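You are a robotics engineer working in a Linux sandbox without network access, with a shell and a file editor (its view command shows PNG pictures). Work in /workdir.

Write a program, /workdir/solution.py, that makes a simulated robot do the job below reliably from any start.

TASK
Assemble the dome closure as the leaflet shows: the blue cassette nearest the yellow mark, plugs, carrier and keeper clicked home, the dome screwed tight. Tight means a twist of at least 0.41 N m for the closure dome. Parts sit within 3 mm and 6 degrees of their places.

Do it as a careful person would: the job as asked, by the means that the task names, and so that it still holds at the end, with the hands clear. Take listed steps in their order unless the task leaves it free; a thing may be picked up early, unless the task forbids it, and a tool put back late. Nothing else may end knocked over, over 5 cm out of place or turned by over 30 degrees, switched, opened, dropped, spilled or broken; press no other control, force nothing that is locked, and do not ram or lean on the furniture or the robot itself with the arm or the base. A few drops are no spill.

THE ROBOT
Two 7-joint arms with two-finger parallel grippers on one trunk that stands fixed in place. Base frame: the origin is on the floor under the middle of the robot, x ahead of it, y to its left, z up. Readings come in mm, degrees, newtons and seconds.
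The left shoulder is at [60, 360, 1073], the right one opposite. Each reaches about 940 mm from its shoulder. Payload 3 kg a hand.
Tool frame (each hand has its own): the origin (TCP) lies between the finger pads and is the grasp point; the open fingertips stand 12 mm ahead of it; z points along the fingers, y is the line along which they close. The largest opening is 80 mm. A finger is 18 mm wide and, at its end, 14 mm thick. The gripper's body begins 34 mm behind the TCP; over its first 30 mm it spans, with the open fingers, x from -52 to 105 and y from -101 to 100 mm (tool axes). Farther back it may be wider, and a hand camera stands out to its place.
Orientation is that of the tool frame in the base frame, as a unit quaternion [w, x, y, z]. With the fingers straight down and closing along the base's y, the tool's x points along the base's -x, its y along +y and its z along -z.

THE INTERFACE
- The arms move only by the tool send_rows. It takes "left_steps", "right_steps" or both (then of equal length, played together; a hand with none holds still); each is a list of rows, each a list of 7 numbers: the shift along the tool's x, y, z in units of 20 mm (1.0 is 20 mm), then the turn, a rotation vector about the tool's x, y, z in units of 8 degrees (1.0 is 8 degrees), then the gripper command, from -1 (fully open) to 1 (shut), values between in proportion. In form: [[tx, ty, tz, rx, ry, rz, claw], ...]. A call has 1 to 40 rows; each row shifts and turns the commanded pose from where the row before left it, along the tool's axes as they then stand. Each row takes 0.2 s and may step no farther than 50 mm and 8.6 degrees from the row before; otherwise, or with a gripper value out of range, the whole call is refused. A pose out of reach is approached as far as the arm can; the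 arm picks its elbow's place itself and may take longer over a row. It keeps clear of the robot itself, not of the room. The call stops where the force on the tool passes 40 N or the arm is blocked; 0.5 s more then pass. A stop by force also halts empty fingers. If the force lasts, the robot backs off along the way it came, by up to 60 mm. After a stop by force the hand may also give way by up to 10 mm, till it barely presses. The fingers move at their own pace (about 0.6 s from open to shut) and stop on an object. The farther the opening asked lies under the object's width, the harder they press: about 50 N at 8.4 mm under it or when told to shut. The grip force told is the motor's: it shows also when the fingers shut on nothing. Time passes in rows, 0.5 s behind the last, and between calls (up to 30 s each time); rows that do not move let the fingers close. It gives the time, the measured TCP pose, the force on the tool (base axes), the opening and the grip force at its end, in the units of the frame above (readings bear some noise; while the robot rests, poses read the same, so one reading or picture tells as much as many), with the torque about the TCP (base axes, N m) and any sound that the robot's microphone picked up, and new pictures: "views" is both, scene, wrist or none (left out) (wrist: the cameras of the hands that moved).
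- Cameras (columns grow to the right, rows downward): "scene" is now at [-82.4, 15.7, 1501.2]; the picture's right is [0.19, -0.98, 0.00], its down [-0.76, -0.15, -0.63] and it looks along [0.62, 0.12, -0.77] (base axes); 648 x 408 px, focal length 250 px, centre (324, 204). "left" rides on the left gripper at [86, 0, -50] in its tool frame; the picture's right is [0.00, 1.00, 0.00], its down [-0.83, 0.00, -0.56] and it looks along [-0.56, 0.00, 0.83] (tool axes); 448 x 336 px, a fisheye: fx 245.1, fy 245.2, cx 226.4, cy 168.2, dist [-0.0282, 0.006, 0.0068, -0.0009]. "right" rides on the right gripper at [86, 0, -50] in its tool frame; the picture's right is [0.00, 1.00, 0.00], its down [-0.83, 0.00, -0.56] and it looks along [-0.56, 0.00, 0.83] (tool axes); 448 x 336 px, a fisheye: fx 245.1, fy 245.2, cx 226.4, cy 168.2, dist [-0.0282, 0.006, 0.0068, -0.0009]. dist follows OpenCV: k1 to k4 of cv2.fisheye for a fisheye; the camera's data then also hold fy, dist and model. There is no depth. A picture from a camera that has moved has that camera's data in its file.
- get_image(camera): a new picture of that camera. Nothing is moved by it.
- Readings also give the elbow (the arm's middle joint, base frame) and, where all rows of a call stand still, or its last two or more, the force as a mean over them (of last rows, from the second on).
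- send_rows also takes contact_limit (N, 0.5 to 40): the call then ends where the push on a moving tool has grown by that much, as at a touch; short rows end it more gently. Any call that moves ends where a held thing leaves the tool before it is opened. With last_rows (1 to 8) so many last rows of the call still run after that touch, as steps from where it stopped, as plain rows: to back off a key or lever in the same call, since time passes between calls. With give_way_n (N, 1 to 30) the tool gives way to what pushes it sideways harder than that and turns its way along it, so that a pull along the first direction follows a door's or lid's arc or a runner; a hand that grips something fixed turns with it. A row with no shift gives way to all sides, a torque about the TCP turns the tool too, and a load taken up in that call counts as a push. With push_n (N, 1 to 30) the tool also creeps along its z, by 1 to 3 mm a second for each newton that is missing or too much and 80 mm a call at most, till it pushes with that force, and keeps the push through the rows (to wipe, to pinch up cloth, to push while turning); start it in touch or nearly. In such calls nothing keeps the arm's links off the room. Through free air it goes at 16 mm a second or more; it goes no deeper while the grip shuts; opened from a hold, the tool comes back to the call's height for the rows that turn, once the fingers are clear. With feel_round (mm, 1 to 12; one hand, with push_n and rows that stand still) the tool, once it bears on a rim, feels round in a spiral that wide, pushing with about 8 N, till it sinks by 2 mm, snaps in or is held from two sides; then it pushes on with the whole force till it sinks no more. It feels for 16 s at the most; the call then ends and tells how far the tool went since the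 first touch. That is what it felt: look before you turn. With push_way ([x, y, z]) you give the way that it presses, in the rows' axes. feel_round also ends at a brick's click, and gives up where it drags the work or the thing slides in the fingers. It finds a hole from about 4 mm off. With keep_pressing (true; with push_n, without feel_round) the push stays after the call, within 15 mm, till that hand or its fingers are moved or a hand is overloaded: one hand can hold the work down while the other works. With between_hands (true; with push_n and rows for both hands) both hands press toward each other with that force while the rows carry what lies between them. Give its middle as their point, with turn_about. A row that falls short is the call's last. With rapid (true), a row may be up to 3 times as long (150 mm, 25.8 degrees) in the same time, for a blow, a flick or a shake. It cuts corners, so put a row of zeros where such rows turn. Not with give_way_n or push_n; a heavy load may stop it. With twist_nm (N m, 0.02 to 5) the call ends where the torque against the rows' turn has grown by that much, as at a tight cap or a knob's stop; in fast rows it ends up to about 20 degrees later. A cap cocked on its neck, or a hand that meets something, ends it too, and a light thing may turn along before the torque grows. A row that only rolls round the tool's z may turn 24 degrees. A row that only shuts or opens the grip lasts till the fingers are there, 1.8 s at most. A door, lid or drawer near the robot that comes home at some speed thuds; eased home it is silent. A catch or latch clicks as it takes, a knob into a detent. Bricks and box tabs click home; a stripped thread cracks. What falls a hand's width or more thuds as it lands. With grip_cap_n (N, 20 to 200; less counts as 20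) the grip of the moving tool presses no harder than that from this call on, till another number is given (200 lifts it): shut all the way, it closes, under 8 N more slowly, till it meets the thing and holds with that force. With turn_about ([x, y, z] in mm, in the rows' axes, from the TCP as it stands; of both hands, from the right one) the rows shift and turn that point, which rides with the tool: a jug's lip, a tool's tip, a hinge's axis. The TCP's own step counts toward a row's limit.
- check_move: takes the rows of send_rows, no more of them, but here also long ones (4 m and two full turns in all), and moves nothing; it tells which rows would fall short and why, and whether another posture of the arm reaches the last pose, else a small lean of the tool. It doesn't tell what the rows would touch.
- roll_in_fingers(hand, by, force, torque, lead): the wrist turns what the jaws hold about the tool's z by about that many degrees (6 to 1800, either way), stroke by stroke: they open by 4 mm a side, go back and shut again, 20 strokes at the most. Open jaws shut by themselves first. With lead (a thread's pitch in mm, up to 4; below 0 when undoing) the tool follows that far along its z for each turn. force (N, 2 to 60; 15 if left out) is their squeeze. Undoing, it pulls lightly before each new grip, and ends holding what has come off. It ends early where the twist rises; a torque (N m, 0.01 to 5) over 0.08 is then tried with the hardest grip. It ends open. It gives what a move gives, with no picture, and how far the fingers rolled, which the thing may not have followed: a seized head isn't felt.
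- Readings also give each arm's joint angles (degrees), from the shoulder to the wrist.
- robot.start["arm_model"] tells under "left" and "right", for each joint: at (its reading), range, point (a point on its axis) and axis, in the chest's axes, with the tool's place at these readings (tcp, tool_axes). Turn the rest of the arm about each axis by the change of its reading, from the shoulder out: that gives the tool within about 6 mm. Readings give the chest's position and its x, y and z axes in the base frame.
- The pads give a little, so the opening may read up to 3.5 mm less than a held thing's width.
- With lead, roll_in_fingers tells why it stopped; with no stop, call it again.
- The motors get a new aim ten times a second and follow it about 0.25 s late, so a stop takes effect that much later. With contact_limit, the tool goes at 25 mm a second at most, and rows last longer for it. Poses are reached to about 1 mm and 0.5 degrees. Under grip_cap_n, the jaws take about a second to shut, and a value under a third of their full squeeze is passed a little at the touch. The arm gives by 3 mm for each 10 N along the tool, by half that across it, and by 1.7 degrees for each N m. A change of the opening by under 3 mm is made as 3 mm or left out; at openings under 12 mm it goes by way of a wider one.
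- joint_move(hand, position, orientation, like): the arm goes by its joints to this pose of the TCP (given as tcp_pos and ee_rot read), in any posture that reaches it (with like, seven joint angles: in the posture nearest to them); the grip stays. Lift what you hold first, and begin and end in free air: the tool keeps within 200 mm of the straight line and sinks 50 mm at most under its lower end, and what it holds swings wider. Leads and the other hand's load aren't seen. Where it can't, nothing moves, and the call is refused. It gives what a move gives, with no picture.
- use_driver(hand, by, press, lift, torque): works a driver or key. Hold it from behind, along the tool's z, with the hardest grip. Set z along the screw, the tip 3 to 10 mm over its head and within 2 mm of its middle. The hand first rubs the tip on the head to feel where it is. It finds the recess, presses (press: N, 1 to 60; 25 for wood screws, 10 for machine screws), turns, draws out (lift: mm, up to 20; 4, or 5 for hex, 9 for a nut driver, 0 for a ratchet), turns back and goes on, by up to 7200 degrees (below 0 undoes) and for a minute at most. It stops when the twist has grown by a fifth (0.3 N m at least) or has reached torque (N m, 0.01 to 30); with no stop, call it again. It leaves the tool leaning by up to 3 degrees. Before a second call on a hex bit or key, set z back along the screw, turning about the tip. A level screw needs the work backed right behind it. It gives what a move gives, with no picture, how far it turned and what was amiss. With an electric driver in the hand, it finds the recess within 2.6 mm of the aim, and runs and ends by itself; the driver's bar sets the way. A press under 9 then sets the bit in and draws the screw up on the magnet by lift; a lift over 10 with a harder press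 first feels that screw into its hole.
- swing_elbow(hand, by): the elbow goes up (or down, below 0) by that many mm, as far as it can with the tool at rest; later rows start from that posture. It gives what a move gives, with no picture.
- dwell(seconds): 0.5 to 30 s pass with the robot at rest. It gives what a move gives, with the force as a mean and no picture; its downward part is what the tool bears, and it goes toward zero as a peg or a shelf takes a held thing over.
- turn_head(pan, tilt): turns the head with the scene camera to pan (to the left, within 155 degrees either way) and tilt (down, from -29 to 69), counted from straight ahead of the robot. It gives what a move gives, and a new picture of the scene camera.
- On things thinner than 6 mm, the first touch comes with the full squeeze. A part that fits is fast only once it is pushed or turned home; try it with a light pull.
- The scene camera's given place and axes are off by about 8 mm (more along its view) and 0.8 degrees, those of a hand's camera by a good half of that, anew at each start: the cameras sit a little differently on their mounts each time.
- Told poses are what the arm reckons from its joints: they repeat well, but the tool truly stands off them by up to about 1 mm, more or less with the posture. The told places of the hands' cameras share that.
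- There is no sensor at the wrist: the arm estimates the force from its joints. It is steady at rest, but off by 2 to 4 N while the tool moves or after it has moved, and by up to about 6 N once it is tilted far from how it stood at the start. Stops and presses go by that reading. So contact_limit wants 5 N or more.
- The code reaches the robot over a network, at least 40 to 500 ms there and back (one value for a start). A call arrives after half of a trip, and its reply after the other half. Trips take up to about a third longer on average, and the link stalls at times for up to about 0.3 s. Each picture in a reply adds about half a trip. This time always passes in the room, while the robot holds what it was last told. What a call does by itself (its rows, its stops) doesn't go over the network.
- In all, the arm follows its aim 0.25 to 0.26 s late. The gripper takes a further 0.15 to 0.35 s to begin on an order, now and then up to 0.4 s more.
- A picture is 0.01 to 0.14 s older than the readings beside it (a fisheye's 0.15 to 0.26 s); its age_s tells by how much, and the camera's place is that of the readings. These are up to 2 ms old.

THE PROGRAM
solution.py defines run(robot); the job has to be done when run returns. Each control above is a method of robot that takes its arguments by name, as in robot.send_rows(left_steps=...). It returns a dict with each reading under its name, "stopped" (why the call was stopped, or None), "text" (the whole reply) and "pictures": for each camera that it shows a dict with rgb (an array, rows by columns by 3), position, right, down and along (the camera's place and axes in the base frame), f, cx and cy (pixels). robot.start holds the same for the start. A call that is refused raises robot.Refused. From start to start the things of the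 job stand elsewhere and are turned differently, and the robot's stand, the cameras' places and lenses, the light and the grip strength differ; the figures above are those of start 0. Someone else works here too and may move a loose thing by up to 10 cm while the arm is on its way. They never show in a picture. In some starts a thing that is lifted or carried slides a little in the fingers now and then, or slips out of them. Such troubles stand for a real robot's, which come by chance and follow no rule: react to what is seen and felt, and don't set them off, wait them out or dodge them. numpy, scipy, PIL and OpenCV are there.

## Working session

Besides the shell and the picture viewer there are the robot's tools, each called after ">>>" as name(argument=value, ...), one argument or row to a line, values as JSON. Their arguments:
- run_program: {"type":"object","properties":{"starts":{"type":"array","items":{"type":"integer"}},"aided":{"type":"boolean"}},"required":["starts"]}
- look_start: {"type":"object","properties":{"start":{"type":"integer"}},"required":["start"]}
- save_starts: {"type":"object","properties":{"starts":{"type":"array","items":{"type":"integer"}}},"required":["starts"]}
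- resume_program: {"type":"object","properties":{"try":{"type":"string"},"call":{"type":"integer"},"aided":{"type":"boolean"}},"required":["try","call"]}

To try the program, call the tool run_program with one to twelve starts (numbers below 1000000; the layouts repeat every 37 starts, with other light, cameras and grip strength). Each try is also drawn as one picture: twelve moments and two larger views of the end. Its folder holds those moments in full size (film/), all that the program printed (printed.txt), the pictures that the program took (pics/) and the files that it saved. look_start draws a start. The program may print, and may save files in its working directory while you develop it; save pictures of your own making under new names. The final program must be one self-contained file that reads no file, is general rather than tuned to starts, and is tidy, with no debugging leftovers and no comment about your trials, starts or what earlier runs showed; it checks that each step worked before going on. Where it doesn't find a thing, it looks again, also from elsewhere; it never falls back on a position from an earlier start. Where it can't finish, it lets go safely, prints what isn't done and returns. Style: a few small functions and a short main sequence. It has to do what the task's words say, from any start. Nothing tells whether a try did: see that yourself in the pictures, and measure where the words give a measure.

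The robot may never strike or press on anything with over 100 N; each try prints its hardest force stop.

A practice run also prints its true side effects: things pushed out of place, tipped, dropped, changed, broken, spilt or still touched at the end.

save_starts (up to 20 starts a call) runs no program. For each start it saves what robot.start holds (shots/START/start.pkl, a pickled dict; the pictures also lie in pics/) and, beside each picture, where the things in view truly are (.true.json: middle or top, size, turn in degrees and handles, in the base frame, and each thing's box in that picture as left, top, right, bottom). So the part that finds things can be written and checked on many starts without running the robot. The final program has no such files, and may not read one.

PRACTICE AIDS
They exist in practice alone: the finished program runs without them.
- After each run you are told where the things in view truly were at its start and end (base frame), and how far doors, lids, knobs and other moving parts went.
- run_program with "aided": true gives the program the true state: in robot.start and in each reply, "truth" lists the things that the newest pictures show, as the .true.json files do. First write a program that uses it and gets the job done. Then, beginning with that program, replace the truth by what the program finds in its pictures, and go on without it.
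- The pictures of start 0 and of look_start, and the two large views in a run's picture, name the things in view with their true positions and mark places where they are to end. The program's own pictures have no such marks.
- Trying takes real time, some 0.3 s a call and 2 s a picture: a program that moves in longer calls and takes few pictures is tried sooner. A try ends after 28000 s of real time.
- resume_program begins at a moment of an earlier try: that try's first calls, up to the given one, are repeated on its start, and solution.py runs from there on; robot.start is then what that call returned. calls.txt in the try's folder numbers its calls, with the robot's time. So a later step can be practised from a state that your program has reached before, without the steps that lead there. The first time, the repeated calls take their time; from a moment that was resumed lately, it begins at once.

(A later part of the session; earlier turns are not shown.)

```bash
cd /workdir; sed -n 860,1230p final_v1.py
```

```text
        makeshifts += [first._replace(cost=first.cost + tried / 10)] if first else []
        if second and (not best or first.cost + second.cost + 0.5 < best.cost):
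            best = first._replace(cost=first.cost + second.cost + 0.5)
    return best or min(makeshifts, key=lambda move: move.cost, default=None)


# ---------------------------------------------------------------- finding things by colour and silhouette

def level_grid(centre, cell, n):
    steps = np.arange(-n, n + 1) * cell
    return centre + np.dstack([*np.meshgrid(steps, steps), np.zeros((2 * n + 1,) * 2)])


def charts(view, thing, grid):
    """Where on the grid the view is free, where it shows the thing's colours, and where the table's."""
    seen = view.sees(grid)
    return seen, view.likeness(grid, *{piece.colour for piece in thing.pieces}) * seen, view.likeness(grid, TAN) * seen


def patches(view, thing, height):
    """Points at this height where the view shows a patch of about the thing's colour and size, with their scores."""
    size = thing.shape.half.max()
    cell = max(size / 4, 5)
    grid = level_grid([*apply(view.pose, 200 * UP)[:2], TABLE + height], cell, int(520 / cell))
    _, colour, table = charts(view, thing, grid)
    within, around, on_table = (cv2.GaussianBlur(chart, (0, 0), spread * size / cell)
                                for chart, spread in ((colour, 0.7), (colour, 1.4), (table, 1.4)))
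    blob = (within - around) * (0.1 + on_table)
    peaks = (blob >= cv2.dilate(blob, np.ones((7, 7)))) & (blob > 0.003)
    return sorted(zip(blob[peaks], grid[peaks]), key=itemgetter(0), reverse=True)[:3]


def silhouette(view, thing, rest, point):
    """The resting poses near the line of sight to the point that fill its colour best, with their scores."""
    cell, eye, mid = thing.shape.cell, view.eye, apply(rest, thing.shape.mid)
    centre = eye + (point - eye) * (eye[2] - TABLE - mid[2]) / (eye[2] - point[2])
    seen, colour, table = charts(view, thing, level_grid(centre, cell, 39))
    gains = np.float32([colour - 0.5 * seen, 0.5 * seen - colour + 0.3 * table])
    cloud = np.vstack([apply(offset, piece.shape.cloud) for piece, offset in thing.pieces.items()])
    poses = [shift(*centre[:2], TABLE) @ turn(z=yaw) @ shift(*-mid[:2]) @ rest for yaw in range(0, 360, 12)]
    stencils = np.zeros((len(poses), 2, 53, 53), np.float32)
    for pose, (inside, around) in zip(poses, stencils):
        rays = apply(pose, cloud) - eye
        x, y, _ = np.rint((eye - centre + rays * (centre[2] - eye[2]) / np.minimum(rays[:, 2:], -1)) / cell).T
        keep = np.maximum(np.abs(x), np.abs(y)) <= 26
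        inside[26 + y[keep].astype(int), 26 + x[keep].astype(int)] = 1
        filled = cv2.dilate(inside, np.ones((3, 3)))
        inside[:], around[:] = cv2.erode(filled, np.ones((3, 3))), cv2.dilate(filled, np.ones((7, 7))) - filled
    stencils /= stencils.sum((2, 3), keepdims=True) + 1
    scores = irfft2((rfft2(gains, (80, 80)) * rfft2(stencils, (80, 80)).conj()).sum(1))[:, :27, :27]
    tops = scores.max((1, 2))
    peaks = [k for k in np.argsort(-tops) if tops[k] >= max(tops[k - 1], tops[(k + 1) % len(tops)], tops.max() - 0.15)]
    return [(tops[k], shift(*(np.array(cv2.minMaxLoc(scores[k])[3]) - 13) * cell) @ poses[k]) for k in peaks[:3]]


def measure(views, thing, pose, slack, frame=None, search=16):
    """Fits the thing, with all that is mounted on it, to the views; its slack counts along the base's axes or frame's."""
    pieces = thing.pieces.items()
    sights = [(view.toward(thing, *((p.shape, pose @ o) for p, o in pieces if p is not piece)), piece.shape, offset)
              for view in views for piece, offset in pieces]
    return refine(sights, pose, shift(*apply(pose, thing.shape.mid)) if frame is None else frame, slack, search)


def guesses(views, thing, rest):
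    """Distinct poses in this rest whose silhouettes match in one of the views, with their scores; the best first."""
    shape, found, kept = thing.shape, [], []
    for view in views:
        for _, point in patches(view, thing, shape.half.min()):
            score, pose = silhouette(view, thing, rest, point)[0]
            found += silhouette(view, thing, rest, apply(pose, shape.mid)) if score > 0.3 else []
    for score, pose in sorted(found, key=lambda f: -f[0]):
        middle, end = apply(pose, [shape.mid, shape.mid + shape.half * (UP if thing.kind.likes is ROUND else 1)])
        free = all(t.shape.distance(apply(inv(t.pose), middle)) > 0.7 * shape.half.min() for t in thing.others)
        if free and sum(np.abs(end - k).max() < 3 * shape.cell for k in kept) < 2:
            kept.append(end)
            yield score, pose


def sheet_guesses(views, thing, rest):
    """Likewise for the leaflet: a white sheet that faces the robot, with the table before it."""
    across = range(-195, 196, 65)
    cues = [(apply(rest, list(product(across, [0], (15, 100, 187, 290)))), WHITE, 2),
            (apply(rest, list(product((-230, 230), [0], (60, 150, 240)))), WHITE, -0.5),
            (np.array(list(product(across, [-18], [0]))), TAN, 1)]
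    poses = np.array([turn(z=bearing - 90) @ shift(0, far, TABLE) @ turn(z=yaw)
                      for bearing, far, yaw in product(range(-50, 51, 2), range(600, 1150, 25), range(-56, 57, 7))])
    scores = np.zeros(len(poses))
    for view, (points, colour, weight) in product(views, cues):
        points = points @ poses[:, :3, :3].transpose(0, 2, 1) + poses[:, None, :3, 3]
        scores += weight * np.mean((view.likeness(points, colour) - 0.5) * view.sees(points), axis=1) / len(views)
    return ((scores[k], poses[k] @ rest) for k in np.argsort(-scores))


def candidates(views, thing):
    """The best guesses for each way in which the thing may rest, with their scores; the best first."""
    guess, views = sheet_guesses if thing.shape is LEAFLET else guesses, [view.toward(thing) for view in views]
    return sorted((g for rest in thing.kind.rests + thing.kind.falls for g in islice(guess(views, thing, rest), 10)),
                  key=itemgetter(0), reverse=True)


def find(views, thing):
    """Looks for the thing anywhere within reach in these views; returns whether it is found."""
    fits, doubt, last, poses = [], 1.5 + thing.shape.cell, thing.pose, candidates(views, thing)
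    for score, pose in poses + ([] if last is None else [(poses[0][0] if poses else 0, last)]):
        if fits and score < fits[0][0] - 0.3:
            continue
        fit = measure(views, thing, pose, [doubt, doubt, 0.5, 0.3, 0.3, 5])
        moved = 0 if last is None else min(np.linalg.norm((fit.pose - last)[:2, 3]), 200)
        if fit.quality > 0.4 and fit.pose[0, 3] > 180 and np.hypot(*fit.pose[:2, 3]) < 1150:
            fits.append((score, 0.3 * score + fit.quality + 0.15 * np.log(fit.count) - moved / 1000, fit))
    if fits:
        fit = max(fits, key=lambda f: f[1])[2]
        likes = fit.pose @ np.array([turn(z=a) for a in range(360)] if thing.kind.likes is ROUND else thing.kind.likes)
        like = fit.pose if last is None else min(likes, key=lambda p: np.linalg.norm(turn_between(last, p)))
        thing.put(like)
    return bool(fits)


# ---------------------------------------------------------------- finding a part that has fallen and lies anyhow

def hints(views, thing):
    """Distinct places where the views show the thing's colour, on the table or on other things; the best first."""
    found = [patch for view in views for height in (20, 55) for patch in patches(view.only_for(thing), thing, height)]
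    kept = []
    for _, point in sorted(found, key=itemgetter(0), reverse=True):
        if 200 < point[0] < 1000 and all(np.linalg.norm((point - other)[:2]) > 50 for other in kept):
            kept.append(point)
    return kept


def cover(views, thing, poses):
    """For each pose, how much more of the thing's colour than of others its silhouettes cover."""
    points, normals = (v @ poses[:, :3, :3].transpose(0, 2, 1) for v in thing.shape.facets)
    points, total = points + poses[:, None, :3, 3], 0
    for view in views:
        far = np.linalg.norm(points - view.eye, axis=-1)
        area = np.abs((normals * (points - view.eye)).sum(-1)) / far * (500 / far) ** 2
        total += np.mean(area * (view.likeness(points, thing.colour) - 0.5) * view.sees(points), axis=1) / len(views)
    return total - np.maximum(TABLE - points[..., 2].min(1), 0) / 100


def tumbled(views, thing, point):
    """The poses near the point that cover best: many random ones are varied ever less, and thinned out."""
    rng, size, centring = np.random.default_rng(0), thing.shape.half.max(), shift(*-thing.shape.mid)

    def jolted(poses, millimetres, degrees):
        moves = np.tile(np.eye(4), (len(poses), 1, 1))
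        moves[:, :3, 3] = rng.normal(size=(len(poses), 3)) * millimetres
        moves[:, :3, :3] = Rotation.from_rotvec(rng.normal(size=(len(poses), 3)) * degrees, degrees=True).as_matrix()
        return poses @ moves

    poses = jolted(np.tile(shift(*point[:2], TABLE + 15 + size / 2), (1200, 1, 1)), 16, 150)
    for scale in np.geomspace(1, 0.08, 8):
        scores = cover(views, thing, poses @ centring)
        for _ in range(10):
            tries = jolted(poses, scale * (4 + size / 8), scale * 18)
            new = cover(views, thing, tries @ centring)
            poses[new > scores], scores = tries[new > scores], np.maximum(new, scores)
        poses = poses[np.argsort(-scores)[:len(poses) // 2 + 6]]
    return poses @ centring


def steadiness(thing, pose):
    """A bonus for a pose that is level, and one for lying flat on the table or against another thing."""
    level = np.abs(pose[2, :3]).max() > 0.9997
    flat = level and apart(thing.shape.grounded(pose), pose) < 1
    return 0.05 * level + 0.18 * (flat or any(thing.shape.gap(pose, t.shape, t.pose, 4) < 4 for t in thing.others))


def find_fallen(views, thing, point):
    """Looks for the thing near the point in views from several sides; returns whether it is found."""
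    masked, last, fits = [view.only_for(thing) for view in views], thing.pose, []
    for pose in tumbled(masked, thing, point):
        pose = pose @ shift(z=8) @ turn(x=180) if thing.shape is RING and pose[2, 2] < 0 else pose
        level = thing.shape.levelled(pose)
        for start, rise, tilt in ((pose, 4, 7), (level, 4, 0.3), (thing.shape.grounded(level), 0.2, 0.3)):
            rough = measure(views, thing, start, [3, 3, rise, tilt, tilt, 7])
            fits.append(measure(views, thing, rough.pose, [2, 2, rise, tilt, tilt, 6], search=8))
    if find(views, thing):
        fits.append(measure(views, thing, thing.pose, FLAT, search=0))
    covers = cover(masked, thing, np.array([fit.pose for fit in fits]))
    merits = [fit.quality + 0.2 * np.log(fit.count + 1) + steadiness(thing, fit.pose) for fit in fits]
    best = np.argmax(merits + 0.5 * covers / np.abs(covers).max(initial=0.01))
    found = fits[best].quality > 0.35 and covers[best] > 0.05
    thing.pose = fits[best].pose if found else last
    return found


# ---------------------------------------------------------------- keeping track of the table

SLOTS = [shift(0, y, 8) for y in (-42, 0, 42)]
LOOKOUTS = [[(370, 200, 0), (700, 200, 0)], [(520, 60, -45), (600, 420, 30)],
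            [(740, 100, -20), (400, 420, 70)], [(330, 100, -100)]]
STANCES = [(-20, 200), (60, 200), (-20, 320), (110, 320), (240, 320)]  # how far back from a point, and how high


class Bench:
    """The arms and the things; the parts are listed in the leaflet's order."""

    def __init__(self, robot):
        things = self.things = []
        self.arms = [Arm(robot, side, things) for side in ("left", "right")]
        self.leaflet = Thing(things, "leaflet", "leaflet", WHITE)
        self.base = Thing(things, "base", "base", BLACK)
        self.dome = Thing(things, "dome", "dome", BLACK, shift(z=41))
        self.cassettes = [Thing(things, f"{name} cassette", "cassette", colour, shift(0, y, 54))
                          for name, colour, y in (("green", GREEN, 9), ("orange", ORANGE, 0), ("blue", BLUE, -9))]
        self.stand = Thing(things, "stand", "stand", BLACK)
        self.carrier = Thing(things, "carrier", "carrier", GREY, shift(z=44.3))
        self.ring = Thing(things, "ring", "ring", ORANGE, shift(z=24))
        self.keeper = Thing(things, "keeper", "keeper", WHITE, shift(z=124.3))
        self.plugs = [Thing(things, f"{name} plug", "plug", RED, shift(0, y, 44.3))
                      for name, y in (("first", 29), ("second", -29))]
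        self.parts = [self.ring, *self.plugs, self.carrier, *self.cassettes, self.keeper, self.dome]
        self.stand.mounted, self.spots = dict(zip(self.cassettes, SLOTS)), None

    def go(self, way, goal):
        """Takes the way's arm to the goal, with the other one out of its way."""
        for arm in self.arms:
            if arm is not way.arm:
                arm.park()
        way.arm.tried.append(way.tool)
        way.arm.travel(goal, way.angles)

    def start_afresh(self):
        """Forgets which tool poses have been tried."""
        for arm in self.arms:
            arm.tried.clear()

    @property
    def free_arms(self):
        return [arm for arm in self.arms if not arm.load]

    def look_at(self, point, headings=range(0, 360, 15), stances=STANCES):
        """A picture from as nearly above the point as a hand can easily get."""
        ways = []
        for rank, (back, height) in enumerate(stances):
            tools = [shift(*point[:2], TABLE + height) @ turn(z=heading) @ shift(-back) @ DOWN for heading in headings]
            for way in filter(None, (best_way(arm, None, Grip(None, 80, 80, 0), tools, 80, 0) for arm in self.free_arms)):
                ways.append((way.cost + 2 * rank + np.linalg.norm((way.arm.pose - way.tool)[:3, 3]) / 700, way))
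        if not ways:
            return []
        way = min(ways, key=itemgetter(0))[1]
        self.go(way, way.tool)
        way.arm.grip(80)
        return [way.arm.look()]

    def survey(self, missing):
        """Finds these things, looking from more places and at last from close by while one is missing; returns the views."""
        views = []
        for arm in self.arms:
            arm.park()
        for places in LOOKOUTS:
            for arm in self.free_arms:
                arm.grip(80)
                for x, y, heading in places:
                    arm.travel(shift(x, y * arm.outward, 1060) @ turn(z=heading * arm.outward) @ DOWN)
                    views.append(arm.look())
                arm.park()
            missing = [thing for thing in missing if not find(views, thing)]
            if not missing:
                break
        for thing in (t for t in missing if t is not self.leaflet):
            if not self.hunt(views, thing):
                raise Lost(f"the {thing.name} isn't found")
        return views

    def hunt(self, views, thing):
        """Looks from three sides at each place where the views hint at the thing; returns whether it is found."""
        for point in hints(views, thing)[:3]:
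            around = [view for side in (0, 120, 240) for view in
                      self.look_at(point, range(side - 30, side + 31, 15), STANCES[3 if thing is self.dome else 1:])]
            if find_fallen(around, thing, point) if thing in self.parts else find(around, thing):
                return True
        return False

    def search(self, thing, views=None):
        """Finds a thing again that may have been moved or may have fallen, a cassette perhaps back into a slot."""
        locate = self.hunt if thing.astray else find
        if not locate(views or self.look_at(thing.middle), thing):
            self.survey([thing])
            locate(self.look_at(thing.middle), thing)
        for slot in SLOTS if thing in self.cassettes and abs(thing.pose[2, 2]) > 0.98 else []:
            vacant = all(slot is not taken for taken in self.stand.mounted.values())
            if vacant and np.linalg.norm(apply(self.stand.pose @ slot, CASSETTE.mid) - thing.middle) < 14:
                self.stand.mounted[thing], thing.pose = slot, self.stand.pose @ slot

    def take_stock(self):
        """Finds everything, and the spots between the things where a part may be put down."""
        views = self.survey([thing for thing in self.things if thing not in self.cassettes])
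        self.sort_cassettes(views)
        self.find_mark(views)
        hull = cv2.convexHull(np.float32([t.middle[:2] for t in self.things if t is not self.leaflet]))
        self.spots = np.array([spot for spot in product(range(250, 950, 20), range(-700, 700, 20))
                               if cv2.pointPolygonTest(hull, spot, False) >= 0], float)

    def sort_cassettes(self, views):
        """Tells by their colours which cassette stands in which slot."""
        stand, strip = self.stand, np.array([list(product(range(-18, 19, 6), [0], (72, 76)))], float)

        def match(cassette, slot):
            points = apply(stand.pose @ slot, strip)
            return sum(np.mean(v.likeness(points, cassette.colour) * v.shows(v.project(points))) for v in views)

        order = max(permutations(self.cassettes), key=lambda order: sum(map(match, order, SLOTS)))
        if min(map(match, order, SLOTS)) < 0.2:
            raise Trouble("the cassettes' colours aren't seen")
        stand.mounted = dict(zip(order, SLOTS))
        stand.put(stand.pose)

    def find_mark(self, views):
        """Turns the base's frame so that the yellow mark lies on its -y side."""
        base, mark = self.base, np.array([list(product(range(-8, 9, 2), range(-55, -48), (16, 22)))], float)
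        heading = np.degrees(np.arctan2(base.pose[1, 0], base.pose[0, 0]))

        def yellowness(points):
            shown = (-sample(view.tints, view.project(points))[..., 2] for view in views if view.sees(points).all())
            return max((np.percentile(values, 90) for values in shown), default=0)

        for side in (None, 0, 90, -90):
            if side is not None:
                views = self.look_at(base.middle, heading + side + np.array([-20, 0, 20] if side else [0, 180]))
                base.put(measure(views, base, base.pose, FLAT).pose)
            yellow = [yellowness(apply(base.pose @ flip, mark)) for flip in TWO_WAY]
            if max(yellow) > max(0.25, min(yellow) + 0.18):
                return base.put(base.pose @ TWO_WAY[np.argmax(yellow)])
        raise Trouble("the yellow mark isn't seen")


# ---------------------------------------------------------------- the steps of the job

FLAT = [3, 3, 1, 0.2, 0.2, 3]
FIRM, LOOSE = [0.5, 0.8, 0.5, 0.8, 1.5, 0.8], [4, 0.8, 4, 0.8, 8, 0.8]
PROBES = [(0, 0), (1.5, 0), (-1.5, 0), (0, 1.3), (0, -1.3), (3, 0), (-3, 0)]


def track(view, thing):
    """Corrects the pose of a thing that was seen a moment ago, unless it is hidden."""
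    fit = measure([view], thing, thing.pose, FLAT)
    if fit.count > 40:
        if fit.quality < 0.2 or np.linalg.norm(apply(fit.pose, thing.shape.mid) - thing.middle) > 6:
            raise Moved(f"the {thing.name} isn't where it was")
        thing.put(fit.pose)


def check_load(arm, view):
    """Checks that the part is still held, and corrects its pose where it has slid in the fingers."""
    part = arm.load
    if abs(arm.width - part.grip.width + 1) > 3 or arm.width < 1.5:
        raise Trouble(f"the {part.name} isn't held as it should be")
    firm, loose = (measure([view], part, part.pose, slack, arm.pose) for slack in (FIRM, LOOSE))
    if firm.count > 30 and max(firm.quality, loose.quality) < 0.35:
        raise Trouble(f"the {part.name} isn't seen in the fingers as it was taken")
    if firm.count > 30 and loose.quality > firm.quality + 0.2:
        part.pose, part.in_hand = loose.pose, inv(arm.pose) @ loose.pose


def coloured(view, thing, pose):
    """The share of the thing's visible surface that has its colour, if it has this pose."""
    (points, normals), blockers = thing.shape.facets, view.toward(thing, (thing.shape, pose)).blockers
    points = apply(pose, points[~view.hidden(apply(pose, points + 1.5 * normals), blockers)])
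    points = points[view.shows(view.project(points))]
    return view.likeness(points, thing.colour).mean() if len(points) else 0


def seated(view, part, seat):
    """Whether the view shows the part in its seat, or just short of it."""
    fit = measure([view], part, seat, [1.5, 1.5, 3, 3, 3, 2])
    off = apply(fit.pose, part.shape.mid) - apply(seat, part.shape.mid)
    return fit.quality > 0.33 and coloured(view, part, fit.pose) > 0.35 and \
        np.hypot(*off[:2]) < 3 and off[2] < (8 if part.kind.press else 4)
```

```bash
cd /workdir; sed -n 1230,1649p final_v1.py
```

```text
        np.hypot(*off[:2]) < 3 and off[2] < (8 if part.kind.press else 4)


def reach_for(bench, way, thing):
    """Brings the open fingers round the thing, checking on the way that it stays; returns the grip's pose."""
    arm, grip = way.arm, inv(thing.pose) @ way.tool
    bench.go(way, way.tool @ shift(z=-50))
    arm.grip(way.grip.opening)
    track(arm.look(), thing)
    tool = off_table(thing.pose @ grip, way.grip.opening)
    grip = inv(thing.pose) @ tool
    arm.move(tool @ shift(z=-25), pace=10, contact_limit=15)
    arm.move(tool, pace=5, contact_limit=12)
    track(arm.look(), thing)
    return thing.pose @ grip


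def take(bench, way, part):
    part.misses += 1
    arm, tool = way.arm, reach_for(bench, way, bench.stand if part in bench.stand.mounted else part)
    miss = (inv(arm.pose) @ tool)[:3, 3] * [1, 0, 1]
    arm.grip(0, grip_cap_n=20 if part is bench.ring else 200)
    bench.stand.mounted.pop(part, None)
    for each in bench.arms:
        each.clicked = False
    arm.load, part.grip, part.in_hand, part.astray = part, way.grip, shift(*miss) @ inv(tool) @ part.pose, True
    arm.move(lifted(arm.pose, 45), pace=10)
    check_load(arm, arm.look())
    part.misses = 0


def let_go(arm):
    arm.load = None
    if arm.opening == 0:
        arm.grip(arm.width + 11)
    arm.glide(arm.pose @ shift(z=-50), pace=15)


def put_down(bench, arm, stages, hover=30):
    """Sets the held part on the table, in the first of these poses that the arm can reach."""
    part = arm.load
    way = next(filter(None, (placing(arm, part, part.grip, part.in_hand, stage, hover) for stage in stages)), None)
    if not way:
        raise Trouble(f"no place to put the {part.name}")
    bench.go(way, lifted(way.tool, hover))
    arm.glide(lifted(way.tool, -1.5), pace=4, contact_limit=6)
    let_go(arm)
    part.pose = way.tool @ part.in_hand


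def restage(bench, move, part):
    take(bench, move.pick, part)
    put_down(bench, move.pick.arm, [move.goal])
    part.astray = apart(move.goal, part.shape.levelled(move.goal)) > 1


def hold_lug(bench, hold):
    reach_for(bench, hold, bench.base)
    if abs(hold.arm.grip(0, grip_cap_n=200) - hold.grip.width) > 2:
        raise Trouble("the base's lug isn't held")


def slide_path(base, hold, goal):
    """The poses in which a hand that holds a lug slides the base to the goal; None if the way isn't free."""
    way, yaw, chain = (goal - base.pose)[:3, 3], turn_between(base.pose, goal)[2], hold.arm.chain
    poses = [shift(*way * t) @ base.pose @ turn(z=yaw * t) for t in np.linspace(0, 1, 12)[1:]]
    tools = np.array(poses) @ inv(base.pose) @ hold.tool
    angles, strain = chain.solve(tools, np.tile(hold.angles, (len(tools), 1)))
    free = all(clearance(base.others, tool, hold.grip.opening, joints) > 2 and
               all(base.shape.gap(pose, t.shape, t.pose) >= base.shape.gap(base.pose, t.shape, t.pose, 3)
                   for t in base.others)
               for pose, tool, joints in zip(poses, tools, chain.forward(angles)[1]))
    return tools if free and strain.max() < 3 else None


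def slide_base(bench, suits):
    """Slides the base by a lug to a roomy place that suits; returns whether there is one."""
    base = bench.base
    holds = pickups(bench.arms, base, base.pose)
    goals = sorted(stages(base, bench.spots), key=lambda goal: abs(turn_between(base.pose, goal)[2]) // 50)
    for goal, hold in product(goals, holds):
        path = slide_path(base, hold, goal) if apart(base.pose, goal) > 50 else None
        if path is not None and base.supposing(goal, suits):
            hold_lug(bench, hold)
            hold.arm.move(*path, pace=6)
            base.put(goal)
            let_go(hold.arm)
            bench.start_afresh()
            bench.search(base)
            return True
    return False


def move_aside(bench, part, suits):
    """Moves the part's nearest loose neighbour whose absence suits; returns whether there is one."""
    fixed = {*bench.base.mounted, *bench.stand.pieces, bench.leaflet}
    for thing in sorted(set(part.others) - fixed, key=lambda t: np.linalg.norm(t.middle - part.middle)):
        if not thing.supposing(lifted(thing.pose, -1000), suits):
            continue
        if thing is bench.base and slide_base(bench, suits):
            return True
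        picks = [] if thing is bench.base else pickups(bench.arms, thing, thing.pose)
        for move in filter(None, (cheapest_move(picks, thing, thing.pose, stage) for stage in stages(thing, bench.spots))):
            if thing.supposing(move.goal, suits):
                restage(bench, move, thing)
                return True
    return False


def drag_way(bench, part):
    """The way to set the shut fingertips on the part (None if none), and the pull toward its roomiest side."""
    def room(pull):
        poses = (shift(*pull * share) @ part.pose for share in (0.25, 0.5, 1))
        return sum(min(part.shape.gap(pose, t.shape, t.pose) for t in part.others) for pose in poses)

    pull, points = max((40 * like[:3, 0] for like in ROUND), key=room), apply(part.pose, part.shape.cloud)
    top = points[np.argmax(points[:, 2] - np.hypot(*(points - part.middle - pull / 4).T[:2]))]
    tools = [shift(*top + 13 * UP) @ like @ turn(y=pitch) @ DOWN for like, pitch in product(ROUND, (0, 25))]
    return easiest(bench.arms, part, Grip(None, 1, 0, 0), tools, 50), pull


def drag(bench, part):
    """Drags the part along under the fingertips; returns whether there is a way to."""
    way, pull = drag_way(bench, part)
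    if way:
        arm, part.astray, part.misses = way.arm, True, 0
        bench.go(way, lifted(way.tool, 50))
        arm.grip(0)
        arm.glide(lifted(way.tool, -8), pace=4, contact_limit=6)
        arm.glide(shift(*pull) @ arm.pose, pace=4, push_n=8, push_way=(-arm.pose[2, :3]).tolist())
        arm.move(lifted(arm.pose, 60), pace=10)
    return bool(way)


def make_room(bench, part):
    """Moves aside what keeps the hands from the part, or else drags the part out, or else makes room for that."""
    if not (move_aside(bench, part, lambda: pickups(bench.arms, part, part.pose)) or drag(bench, part) or
            move_aside(bench, part, lambda: drag_way(bench, part)[0])):
        raise Trouble(f"no way to take the {part.name}")


def line_up(bench, arm):
    """Brings the held part just over its seat; returns the seat's pose."""
    part, base, kind = arm.load, bench.base, arm.load.kind
    way = placing(arm, part, part.grip, part.in_hand, lifted(base.pose @ part.seat, kind.drop))
    if not way:
        raise Trouble(f"the {part.name} can't be set in as it is held")
    seat = inv(base.pose) @ lifted(way.tool, -kind.drop) @ part.in_hand
    bench.go(way, lifted(way.tool, kind.entry - kind.drop + 18))
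    for height in (18, 4):
        arm.move(lifted(base.pose @ seat, kind.entry + height) @ inv(part.in_hand), pace=4, contact_limit=8)
        view = arm.look()
        check_load(arm, view)
        if part is not bench.dome:
            track(view, base)
    return base.pose @ seat


def press_home(arm):
    """Pushes straight down, harder and harder, till a click is heard."""
    for force in (22, 30):
        if not arm.clicked:
            arm.push(force)
    if not arm.clicked:
        arm.glide(lifted(arm.pose, -18), pace=0.7)


def lower_in(arm, seat):
    """Lowers the held part into its seat, trying a little to each side where it lands on the rim."""
    part, kind = arm.load, arm.load.kind
    axes = unit([np.cross(arm.pose[:3, 1], UP), arm.pose[:3, 1] * [1, 1, 0]])

    def height():
        return (part.pose - seat)[2, 3]

    for probe in PROBES:
        aim = shift(*np.dot(probe, axes)) @ seat @ inv(part.in_hand)
        arm.move(lifted(aim, kind.entry + 3), pace=4)
        if not arm.glide(lifted(aim, -7), pace=3, contact_limit=6):
            raise Trouble(f"the {part.name} meets nothing at its seat")
        if kind.press:
            arm.push(12)
            if height() < kind.catch:
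                press_home(arm)
        if arm.clicked or height() < (4 if kind.press else kind.catch):
            return
        arm.move(lifted(arm.pose, kind.entry + 3 - height()), pace=4)
        check_load(arm, arm.look())
    raise Trouble(f"the {part.name} doesn't go in")


def set_in(bench, arm):
    """Sets the held part into its seat and lets go; returns whether it is heard or seen to be home."""
    part = arm.load
    try:
        seat = line_up(bench, arm)
    except Moved:
        arm.move(lifted(arm.pose, 50))
        bench.search(bench.base)
        seat = line_up(bench, arm)
    if part is bench.ring:
        arm.move(lifted(seat, part.kind.drop) @ inv(part.in_hand), pace=3, contact_limit=6)
    else:
        lower_in(arm, seat)
    let_go(arm)
    part.pose = seat
    return arm.clicked if part.kind.press else seated(arm.look(), part, seat)


def press_on(bench, part, seat):
    """Presses a part that stands in its seat with the fingertips; returns whether it is home."""
    press = part.kind.press
    tools = [seat @ like @ press.pose for like in part.kind.likes]
    way = easiest(bench.arms, part, press, tools, 30)
    if not way:
        raise Trouble(f"no way to press the {part.name} home")
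    arm = way.arm
    bench.go(way, lifted(way.tool, 30))
    track(arm.look(), bench.base)
    tool = bench.base.pose @ part.seat @ inv(seat) @ way.tool
    arm.grip(press.opening, grip_cap_n=200)
    arm.move(lifted(tool, 15), pace=5)
    touched = arm.glide(lifted(tool, -7), pace=3, contact_limit=6)
    if touched:
        press_home(arm)
    home = arm.clicked or touched and (arm.pose - tool)[2, 3] < 2.5
    arm.move(lifted(arm.pose, 40), pace=10)
    return home


def carry(bench, part, seat):
    """Takes a part to its seat, or to a place for a better grip; returns whether it is home."""
    if part.misses > 3 and part not in bench.stand.mounted and drag(bench, part):
        return False
    move = plan(bench.arms, part, seat, stages(part, bench.spots))
    if not move:
        return make_room(bench, part)
    if move.goal is not seat:
        return restage(bench, move, part)
    take(bench, move.pick, part)
    return set_in(bench, move.pick.arm)


def advance(bench, part):
    """Looks at a part and does what it needs next; returns whether it is home."""
    seat, sought = bench.base.pose @ part.seat, bench.stand if part in bench.stand.mounted else part
    views = bench.look_at(sought.middle)
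    if np.linalg.norm((part.pose - seat)[:2, 3]) < 10 and any(seated(view, part, seat) for view in views):
        home = not part.kind.press or any(arm.clicked for arm in bench.arms) or press_on(bench, part, seat)
    else:
        bench.search(sought, views)
        home = carry(bench, part, lifted(seat, part.kind.drop))
    if home:
        bench.base.mounted[part], part.pose = part.seat, bench.base.pose @ part.seat
    return home


def clear_hands(bench):
    """Sets down whatever is held, from well above since it may have swung in the fingers, and draws the hands back."""
    for arm in sorted(bench.arms, key=lambda arm: -arm.pose[2, 3]):
        if arm.load and arm.grip(0) > 1.5:
            hover = 20 + 2 * arm.load.shape.half.max()
            arm.glide(lifted(arm.pose, hover), pace=5)
            put_down(bench, arm, stages(arm.load, bench.spots), hover)
        elif arm.load or not arm.parked:
            let_go(arm)
        arm.park()


def persist(bench, step, part):
    """Repeats a step till it is done; after a trouble, with free hands and a new look at the base."""
    troubled, losses = False, 0
    bench.start_afresh()
    for _ in range(15):
        try:
            if troubled:
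                clear_hands(bench)
                bench.search(bench.base)
            troubled = False
            if step(bench, part):
                return
        except Trouble as trouble:
            losses += isinstance(trouble, Lost)
            if losses == 2:
                raise
            print(f"{part.name}: {trouble}; trying again")
            troubled = True
    raise Trouble(f"the {part.name} keeps failing")


# ---------------------------------------------------------------- screwing the dome on

SWEEP = Shape(cyl(125, 208, 300), cyl(75, 300, 480))
PITCH, SCREWED = 3, 32  # the thread's pitch, and the height of the dome's rim when it is down
TIGHT = 0.7  # N m; well over the 0.41 asked for, since the arms read a twist only roughly


def forearm(way):
    return np.linspace(*way.arm.chain.forward(way.angles[None])[1][0, 3:5], 20)


def screw_ways(bench):
    """A way to hold one of the base's lugs and one for the other hand to turn the knob, well apart; None if none."""
    base, dome, knob, pairs = bench.base, bench.dome, bench.dome.kind.grips[0], []
    tools = [dome.pose @ like @ knob.pose for like in ROUND]
    for hold in pickups(bench.arms, base, base.pose):
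        turner = next(arm for arm in bench.arms if arm is not hold.arm)
        free = HAND.gap(hold.tool, SWEEP, base.pose) > 25 and np.hypot(*(forearm(hold) - dome.middle)[:, :2].T).min() > 190
        way = free and best_way(turner, dome, knob, tools, knob.opening, 150)
        gap = np.linalg.norm(forearm(hold)[:, None] - forearm(way), axis=2).min() if way else 0
        if gap > 195 and hold.cost + way.cost < 1.5:
            pairs.append((hold.cost + way.cost - min(gap, 260) / 100, hold, way))
    return min(pairs, key=itemgetter(0))[1:] if pairs else None


def twist(holder, turner):
    """The twist between the hands about the turning one's axis, as they read it at rest."""
    torques = []
    for arm in (turner, holder):
        arm.order(arm.robot.dwell, seconds=0.5)
        lever = (arm.pose - turner.pose)[:3, 3] / 1000
        torques.append(arm.read("torque")[2] + np.cross(lever, arm.read("mean force"))[2])
    return (torques[0] - torques[1]) / 2


def spin_down(turner):
    """Turns the knob stroke by stroke till the twist rises."""
    for _ in range(4):
        turner.order(turner.robot.roll_in_fingers, hand=turner.side, by=900, force=20, torque=0.45, lead=PITCH)
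        if "twist at the wrist rose" in turner.reply["text"]:
            return
        if turner.width < 30:
            raise Trouble("the dome's knob isn't held")
    raise Trouble("the dome doesn't come to a stop")


def tighten(holder, turner):
    """Turns the knob on by half degrees till the twist is reached; fingers that slip round it take a new grip."""
    for _ in range(5):
        slack = twist(holder, turner)
        turner.grip(0, grip_cap_n=200)
        for _ in range(12):
            turner.send([[0, 0, 0, 0, 0, 0.5]])
            if twist(holder, turner) - slack > TIGHT:
                return
        turner.grip(turner.width + 11)
    raise Trouble("the twist doesn't rise")


def gauge(view, base, dome, sunk=0.0):
    """Measures the dome's height on the base, after the knob was felt to sink by so much."""
    expected = lifted(dome.pose, -sunk)
    fit = measure([view], dome, expected, [2, 2, 5, 1, 1, 1])
    height = (fit.pose if fit.quality > 0.25 else expected)[2, 3] - TABLE
    base.mounted[dome] = shift(z=np.clip(height, SCREWED, dome.seat[2, 3]))
    base.put(base.pose)
    return height


def unscrew(turner, sunk):
    """From just over the knob, turns the dome back till it stands loose on the base again."""
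    turner.move(turner.pose @ shift(z=50), pace=5, contact_limit=10)
    angle = 90 + max(sunk, 0) / PITCH * 360
    turner.order(turner.robot.roll_in_fingers, hand=turner.side, by=-angle, force=40, lead=-PITCH)
    turner.grip(62)


def reach_for_knob(bench, way):
    """Brings the open fingers round the dome's knob; returns the grip's pose."""
    turner, dome = way.arm, bench.dome
    knob = inv(dome.pose) @ way.tool
    turner.travel(lifted(way.tool, 150), way.angles)
    turner.move(lifted(way.tool, 50))
    turner.grip(way.grip.opening)
    view = turner.look()
    gauge(view, bench.base, dome)
    track(view, bench.base)
    turner.move(dome.pose @ knob, pace=5, contact_limit=10)
    return dome.pose @ knob


def screw(bench, dome):
    """Holds the base with one hand and screws the dome down with the other; returns whether it is tight."""
    ways = screw_ways(bench)
    if not ways:
        if not slide_base(bench, lambda: screw_ways(bench)):
            raise Trouble("the base can't be moved to where both hands reach it")
        return False
    holder, turner = (way.arm for way in ways)
    hold_lug(bench, ways[0])
    grip = reach_for_knob(bench, ways[1])
    spin_down(turner)
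    sunk = (grip - turner.pose)[2, 3]
    tighten(holder, turner)
    let_go(turner)
    if gauge(turner.look(), bench.base, dome, sunk) > SCREWED + 3.5:
        unscrew(turner, sunk)
        raise Trouble("the dome has stuck before it was down")
    turner.move(lifted(turner.pose, 100))
    clear_hands(bench)
    return True


# ---------------------------------------------------------------- the job

def run(robot):
    bench = Bench(robot)
    try:
        for arm in bench.arms:
            arm.calibrate()
        bench.take_stock()
        for part in bench.parts:
            persist(bench, advance, part)
        persist(bench, screw, bench.dome)
        print("The closure is assembled and its dome is tight.")
    except Trouble as trouble:
        missing = [f"the {part.name} isn't set in" for part in bench.parts if part not in bench.base.mounted]
        print(f"Stopped: {trouble}. Not done: " + ", ".join(missing + ["the dome isn't screwed tight."]))
        with suppress(Trouble):
            clear_hands(bench)
```

```bash
cd /workdir; ls runs | tail -30; ls runs/048_start1000; cd dev; sed -n '/^def move_aside/,/^def line_up/p' p70_steps.py; cat z2.py; cat x_r3.py; cat build.sh; cat x5.py; cat x_chaos.py
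```

```text
042_start135
042_start155
043_start130
043_start131
043_start136
043_start137
043_start138
043_start139
043_start140
043_start141
044_start138
045_start138
046_start130
047_start167
047_start170
047_start176
047_start183
048_start1000
048_start1001
048_start1002
048_start1003
048_start1004
048_start1005
048_start1006
048_start1007
048_start1008
048_start1009
048_start1010
048_start1011
049_start1005
calls.txt
film
film.png
pics
printed.txt
solution.py
def move_aside(bench, part, suits):
    """Moves the part's nearest loose neighbour whose absence suits; returns whether there is one."""
    fixed = {*bench.base.mounted, *bench.stand.pieces, bench.leaflet}
    for thing in sorted(set(part.others) - fixed, key=lambda t: np.linalg.norm(t.middle - part.middle)):
        if not thing.supposing(lifted(thing.pose, -1000), suits):
            continue
        note('ROOM', thing.name)
        if thing is bench.base and slide_base(bench, suits):
            return True
        picks = [] if thing is bench.base else pickups(bench.arms, thing, thing.pose)
        for move in filter(None, (cheapest_move(picks, thing, thing.pose, stage) for stage in stages(thing, bench.spots))):
            if thing.supposing(move.goal, suits):
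                restage(bench, move, thing)
                return True
    return False


def pulls(bench, part):
    """The best level moves that take the part to a roomier place, into nothing and not far out."""
    def gap(pull):
        return min(part.shape.gap(shift(*pull) @ part.pose, t.shape, t.pose, 30) for t in part.others)

    def merit(pull):
        squeeze = min(gap(pull * share) - min(gap(0 * pull), 1) for share in (0.1, 0.25, 0.45, 0.7))
        stray = np.linalg.norm(bench.spots - (part.middle + pull)[:2], axis=1).min()
        return gap(pull) + 8 * min(squeeze, 0) - 0.1 * np.linalg.norm(pull) - 0.3 * stray

    moves = np.array([far * like[:3, 0] for far, like in product((40, 75), ROUND)])
    merits = np.array([merit(pull) for pull in moves])
    return moves[np.argsort(-merits)[:np.sum(merits > merits.max() - 20)]]


def behind(part, pull, aside):
    """Poses of the shut fingers just behind the part, from which they push it along the pull."""
    frame = shift(*part.middle + 10 * UP) @ turn(z=np.degrees(np.arctan2(pull[1], pull[0])))
    for heading in (0, 90, 180, 270):
        row = (off_table(frame @ shift(-back, aside) @ turn(z=heading) @ DOWN, 0) for back in range(15, 250, 2))
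        tool = next(tool for tool in row if clearance([part], tool, 0) > 2)
        if all(clearance(part.others, shift(*pull * share) @ tool, 0) > 0 for share in (0.3, 0.6, 1)):
            yield tool


def drag_way(bench, part):
    """A way to set the shut fingertips behind the part or else on it (None if none), and where to move it."""
    moves, points = pulls(bench, part), apply(part.pose, part.shape.cloud)
    for aside, pull in product(np.array([0, 0.6, -0.6]) * part.shape.half.max(), moves):
        way = easiest(bench.arms, part, BEHIND, list(behind(part, pull, aside)), 50)
        if way and way.cost < 2.5:
            return way, pull
    top = points[np.argmax(points[:, 2] - np.hypot(*(points - part.middle - 10 * unit(moves[0])).T[:2]))]
    tools = [shift(*top + 13 * UP) @ like @ turn(y=pitch) @ DOWN for like, pitch in product(ROUND, (0, 25))]
    return easiest(bench.arms, part, ON_TOP, tools, 50), moves[0]


def drag(bench, part):
    """Moves the part along with the fingertips; returns whether there is a way to."""
    way, pull = drag_way(bench, part)
    note('DRAG', part.name, pull, way and ('behind' if way.grip is BEHIND else 'top', show(way.tool)))
    if way:
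        arm, part.astray, part.misses = way.arm, True, 0
        bench.go(way, lifted(way.tool, 50))
        arm.grip(0)
        if way.grip is ON_TOP:
            arm.glide(lifted(way.tool, -8), pace=4, contact_limit=6)
            arm.glide(shift(*pull) @ arm.pose, pace=4, push_n=8, push_way=(-arm.pose[2, :3]).tolist())
        else:
            arm.glide(way.tool, shift(*pull) @ way.tool, pace=4, contact_limit=10)
        say(arm, 'dragged')
        arm.move(lifted(arm.pose, 60), pace=10)
        part.pose = shift(*pull / 2) @ part.pose
    return bool(way)


def make_room(bench, part):
    """Moves aside what keeps the hands from the part, or else drags the part out, or else makes room for that."""
    if not (move_aside(bench, part, lambda: pickups(bench.arms, part, part.pose)) or drag(bench, part) or
            move_aside(bench, part, lambda: drag_way(bench, part)[0])):
        raise Trouble(f"no way to take the {part.name}")


def line_up(bench, arm):
exec(open('/workdir/dev/lab.py').read())
P={**pickle.load(open('/tmp/z1_a.pkl','rb')),**pickle.load(open('/tmp/z1_b.pkl','rb'))}
def note(*a): pass
def test(i,b,t):
    t0=time.time(); picks=pickups(b.arms,t,t.pose); way,pull=drag_way(b,t)
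    after=t.supposing(t.shape.grounded(t.shape.levelled(shift(*pull)@t.pose)),lambda:len(pickups(b.arms,t,t.pose)))
    print(i,t.name,'picks',[gi(t,p.grip) for p in picks],pull.round(),way and ('behind' if way.grip is BEHIND else 'top',round(float(way.cost),1),(way.tool[:3,3]-t.middle).round()),'after',after,f'{time.time()-t0:.0f}s',flush=True)
for i in [2,17,21,26,31,33,36,38,39,40,45,48]:
    b,t,vs,x=case(i); t.pose=P[i]; test(i,b,t)
for run,n,name in (('042_start131',526,'green cassette'),('049_start1005',38,'orange cassette'),('043_start140',481,'green cassette')):
    L,start,N=run_of(run); b=bench_from(start,[s for r,s in N if s['n']==n][-1]); test(run,b,b.T[name])

MODEL,CHEST={'left': {'at': [10.87, -1.78, 6.24, 131.7, 0.25, 50.06, 16.94], 'range': [[-164.0, 164.0], [-99.0, 99.0], [-164.0, 164.0], [6.0, 174.0], [-164.0, 164.0], [-33.0, 179.0], [-209.0, 119.0]], 'point': [[60.0, 360.0, 0.0], [60.0, 360.0, 0.0], [50.4, 361.8, 315.8], [129.2, 337.6, 318.4], [461.4, 236.0, 135.1], [461.4, 236.0, 135.1], [545.6, 210.4, 28.1]], 'axis': [[0.0, 0.0, -1.0], [0.1885, 0.9821, 0.0], [0.0304, -0.0058, -0.9995], [0.294, 0.9558, 0.0034], [-0.7335, 0.2234, 0.642], [0.2914, 0.9566, 0.0001], [0.0, -0.0001, 1.0]], 'slides': [False, False, False, False, False, False, False], 'tcp': [545.6, 210.4, -71.9], 'tool_axes': [[-1.0, -0.0001, 0.0], [-0.0001, 1.0, 0.0001], [0.0, 0.0001, -1.0]]}, 'right': {'at': [16.29, -5.15, 5.21, 122.9, 0.55, 62.19, 21.16], 'range': [[-164.0, 164.0], [-99.0, 99.0], [-164.0, 164.0], [6.0, 174.0], [-164.0, 164.0], [-33.0, 179.0], [-209.0, 119.0]], 'point': [[60.0, -360.0, 0.0], [60.0, -360.0, 0.0], [32.8, -368.0, 314.7], [109.2, -337.8, 322.1], [461.5, -200.1, 216.2], [461.5, -200.1, 216.2], [543.5, -168.2, 109.2]], 'axis': [[0.0, 0.0, 1.0], [-0.2806, 0.9598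, 0.0], [-0.0862, -0.0252, 0.996], [-0.3663, 0.9305, -0.0082], [0.8247, 0.3206, -0.4659], [-0.3621, 0.9321, 0.0003], [0.0005, 0.0005, -1.0]], 'slides': [False, False, False, False, False, False, False], 'tcp': [543.6, -168.1, 9.2], 'tool_axes': [[-1.0, -0.0013, -0.0005], [-0.0013, 1.0, 0.0005], [0.0005, 0.0005, -1.0]]}},[-0.0, 0.1, 1073.1]
def run(robot):
    robot.start.update({'arm_model':MODEL,'chest position':CHEST})
    b=Bench(robot); T={t.name:t for t in b.things}; o=T['orange cassette']
    print([(t['name'],t['centre'],t['tilt']) for t in robot.start.get('truth') or []])
    b.base.mounted={p:p.seat for p in b.parts[:5]}; b.base.put(shift(688,65,740)@turn(z=-48))
    b.stand.mounted={T['blue cassette']:SLOTS[1]}; b.stand.put(shift(512,178,740)@turn(z=-82))
    b.keeper.pose=shift(538,30,740)@turn(z=18); b.dome.pose=shift(866,-26,787)@turn(z=-134)@turn(x=-90)@shift(z=-72)
    b.leaflet.pose=shift(850,330,740)@turn(z=-50)@shift(y=-97)@turn(x=-29.5)
    hull=cv2.convexHull(np.float32([(688,65),(512,178),(671,-173),(410,132),(902,-143),(580,-102),(538,30),(866,-26)]))
    b.spots=np.array([s for s in product(range(250,950,20),range(-700,700,20)) if cv2.pointPolygonTest(hull,s,False)>=0],float)
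    o.pose=shift(572,137,750)@turn(z=-82)@turn(x=90)@shift(z=-40); o.astray=True
    try:
        for a in b.arms: a.calibrate()
        for _ in range(STEPS):
            try:
                if advance(b,o): print("The closure part done"); break
            except Trouble as e:
                print(e,'; trying again'); clear_hands(b)
    except Trouble as e: print('Stopped',e)
STEPS=4
#!/bin/bash
# build.sh [extra files]  -> solution.py
cd /workdir/dev; cat p[0-9]*.py "$@" > ../solution.py; python -m py_compile ../solution.py && rm -rf ../__pycache__

_run=run
def run(robot):
    import sys,builtins
    np.set_printoptions(precision=2,suppress=True,linewidth=200)
    out=sys.stdout; f=open('out.txt','w'); sys.stdout=f
    try: _run(Spy(robot))
    finally:
        sys.stdout=out; f.close(); save_log()
        print(''.join(l[:110].rstrip()+'\n' for l in open('out.txt') if l.rstrip().endswith('again') and not l.startswith((' ','[')) or l.startswith(('Stopped','The clo'))))

# dev only: let parts fall now and then, to practise picking them up again
import random
CHAOS=dict(left={}, rng=None, fuse=None)
_order=Arm.order
def order(self,control,**k):
    if CHAOS['rng'] is None: CHAOS['rng']=random.Random(int(sum(self.robot.start['left_tcp_pos'])*10))
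    rng=CHAOS['rng']; part=self.load
    if part is None or self.opening!=0: CHAOS['fuse']=None
    elif CHAOS['fuse'] is None:
        p=0.9 if 'cassette' in part.name else 0.5
        CHAOS['fuse']=rng.choice([0,1,2,3,3,3,4,4]) if CHAOS['left'].setdefault(part.name,1) and rng.random()<p else 99
    elif CHAOS['fuse']<50: CHAOS['fuse']-=1
    if 'views' not in k and part is not None and CHAOS['fuse'] is not None and CHAOS['fuse']<=0 and (self.pose[2,3]-CHAOS.get('z',0))>20:
        CHAOS['left'][part.name]=0; CHAOS['fuse']=99
        if 'position' in k:
            a=self.pose; t=rng.uniform(.1,.9); g=shift(*(np.array(k['position'])-a[:3,3])*t)@a
            self.glide(g)
        w=self.width; claw=1-(w+8)/40
        _order(self,self.robot.send_rows,**{self.side+'_steps':[[0]*6+[claw]]*3})
        note('CHAOS',part.name,show(part.pose))
        raise Trouble('dropped on purpose')
    if 'grip_cap_n' in k: CHAOS['z']=self.pose[2,3]
    return _order(self,control,**k)
Arm.order=order
_persist=persist
def persist(bench,step,part):
    try: _persist(bench,step,part)
    except Trouble as e:
        tr=[(t['name'],t['centre'],t['tilt']) for _,_,r in LOG[-200:] for t in (r.get('truth') or []) if part.name.split()[-1 if 'plug' in part.name else 0] in t['name']]
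        raise Trouble(f'{part.name} FAILED {tr[-1:]}')
```

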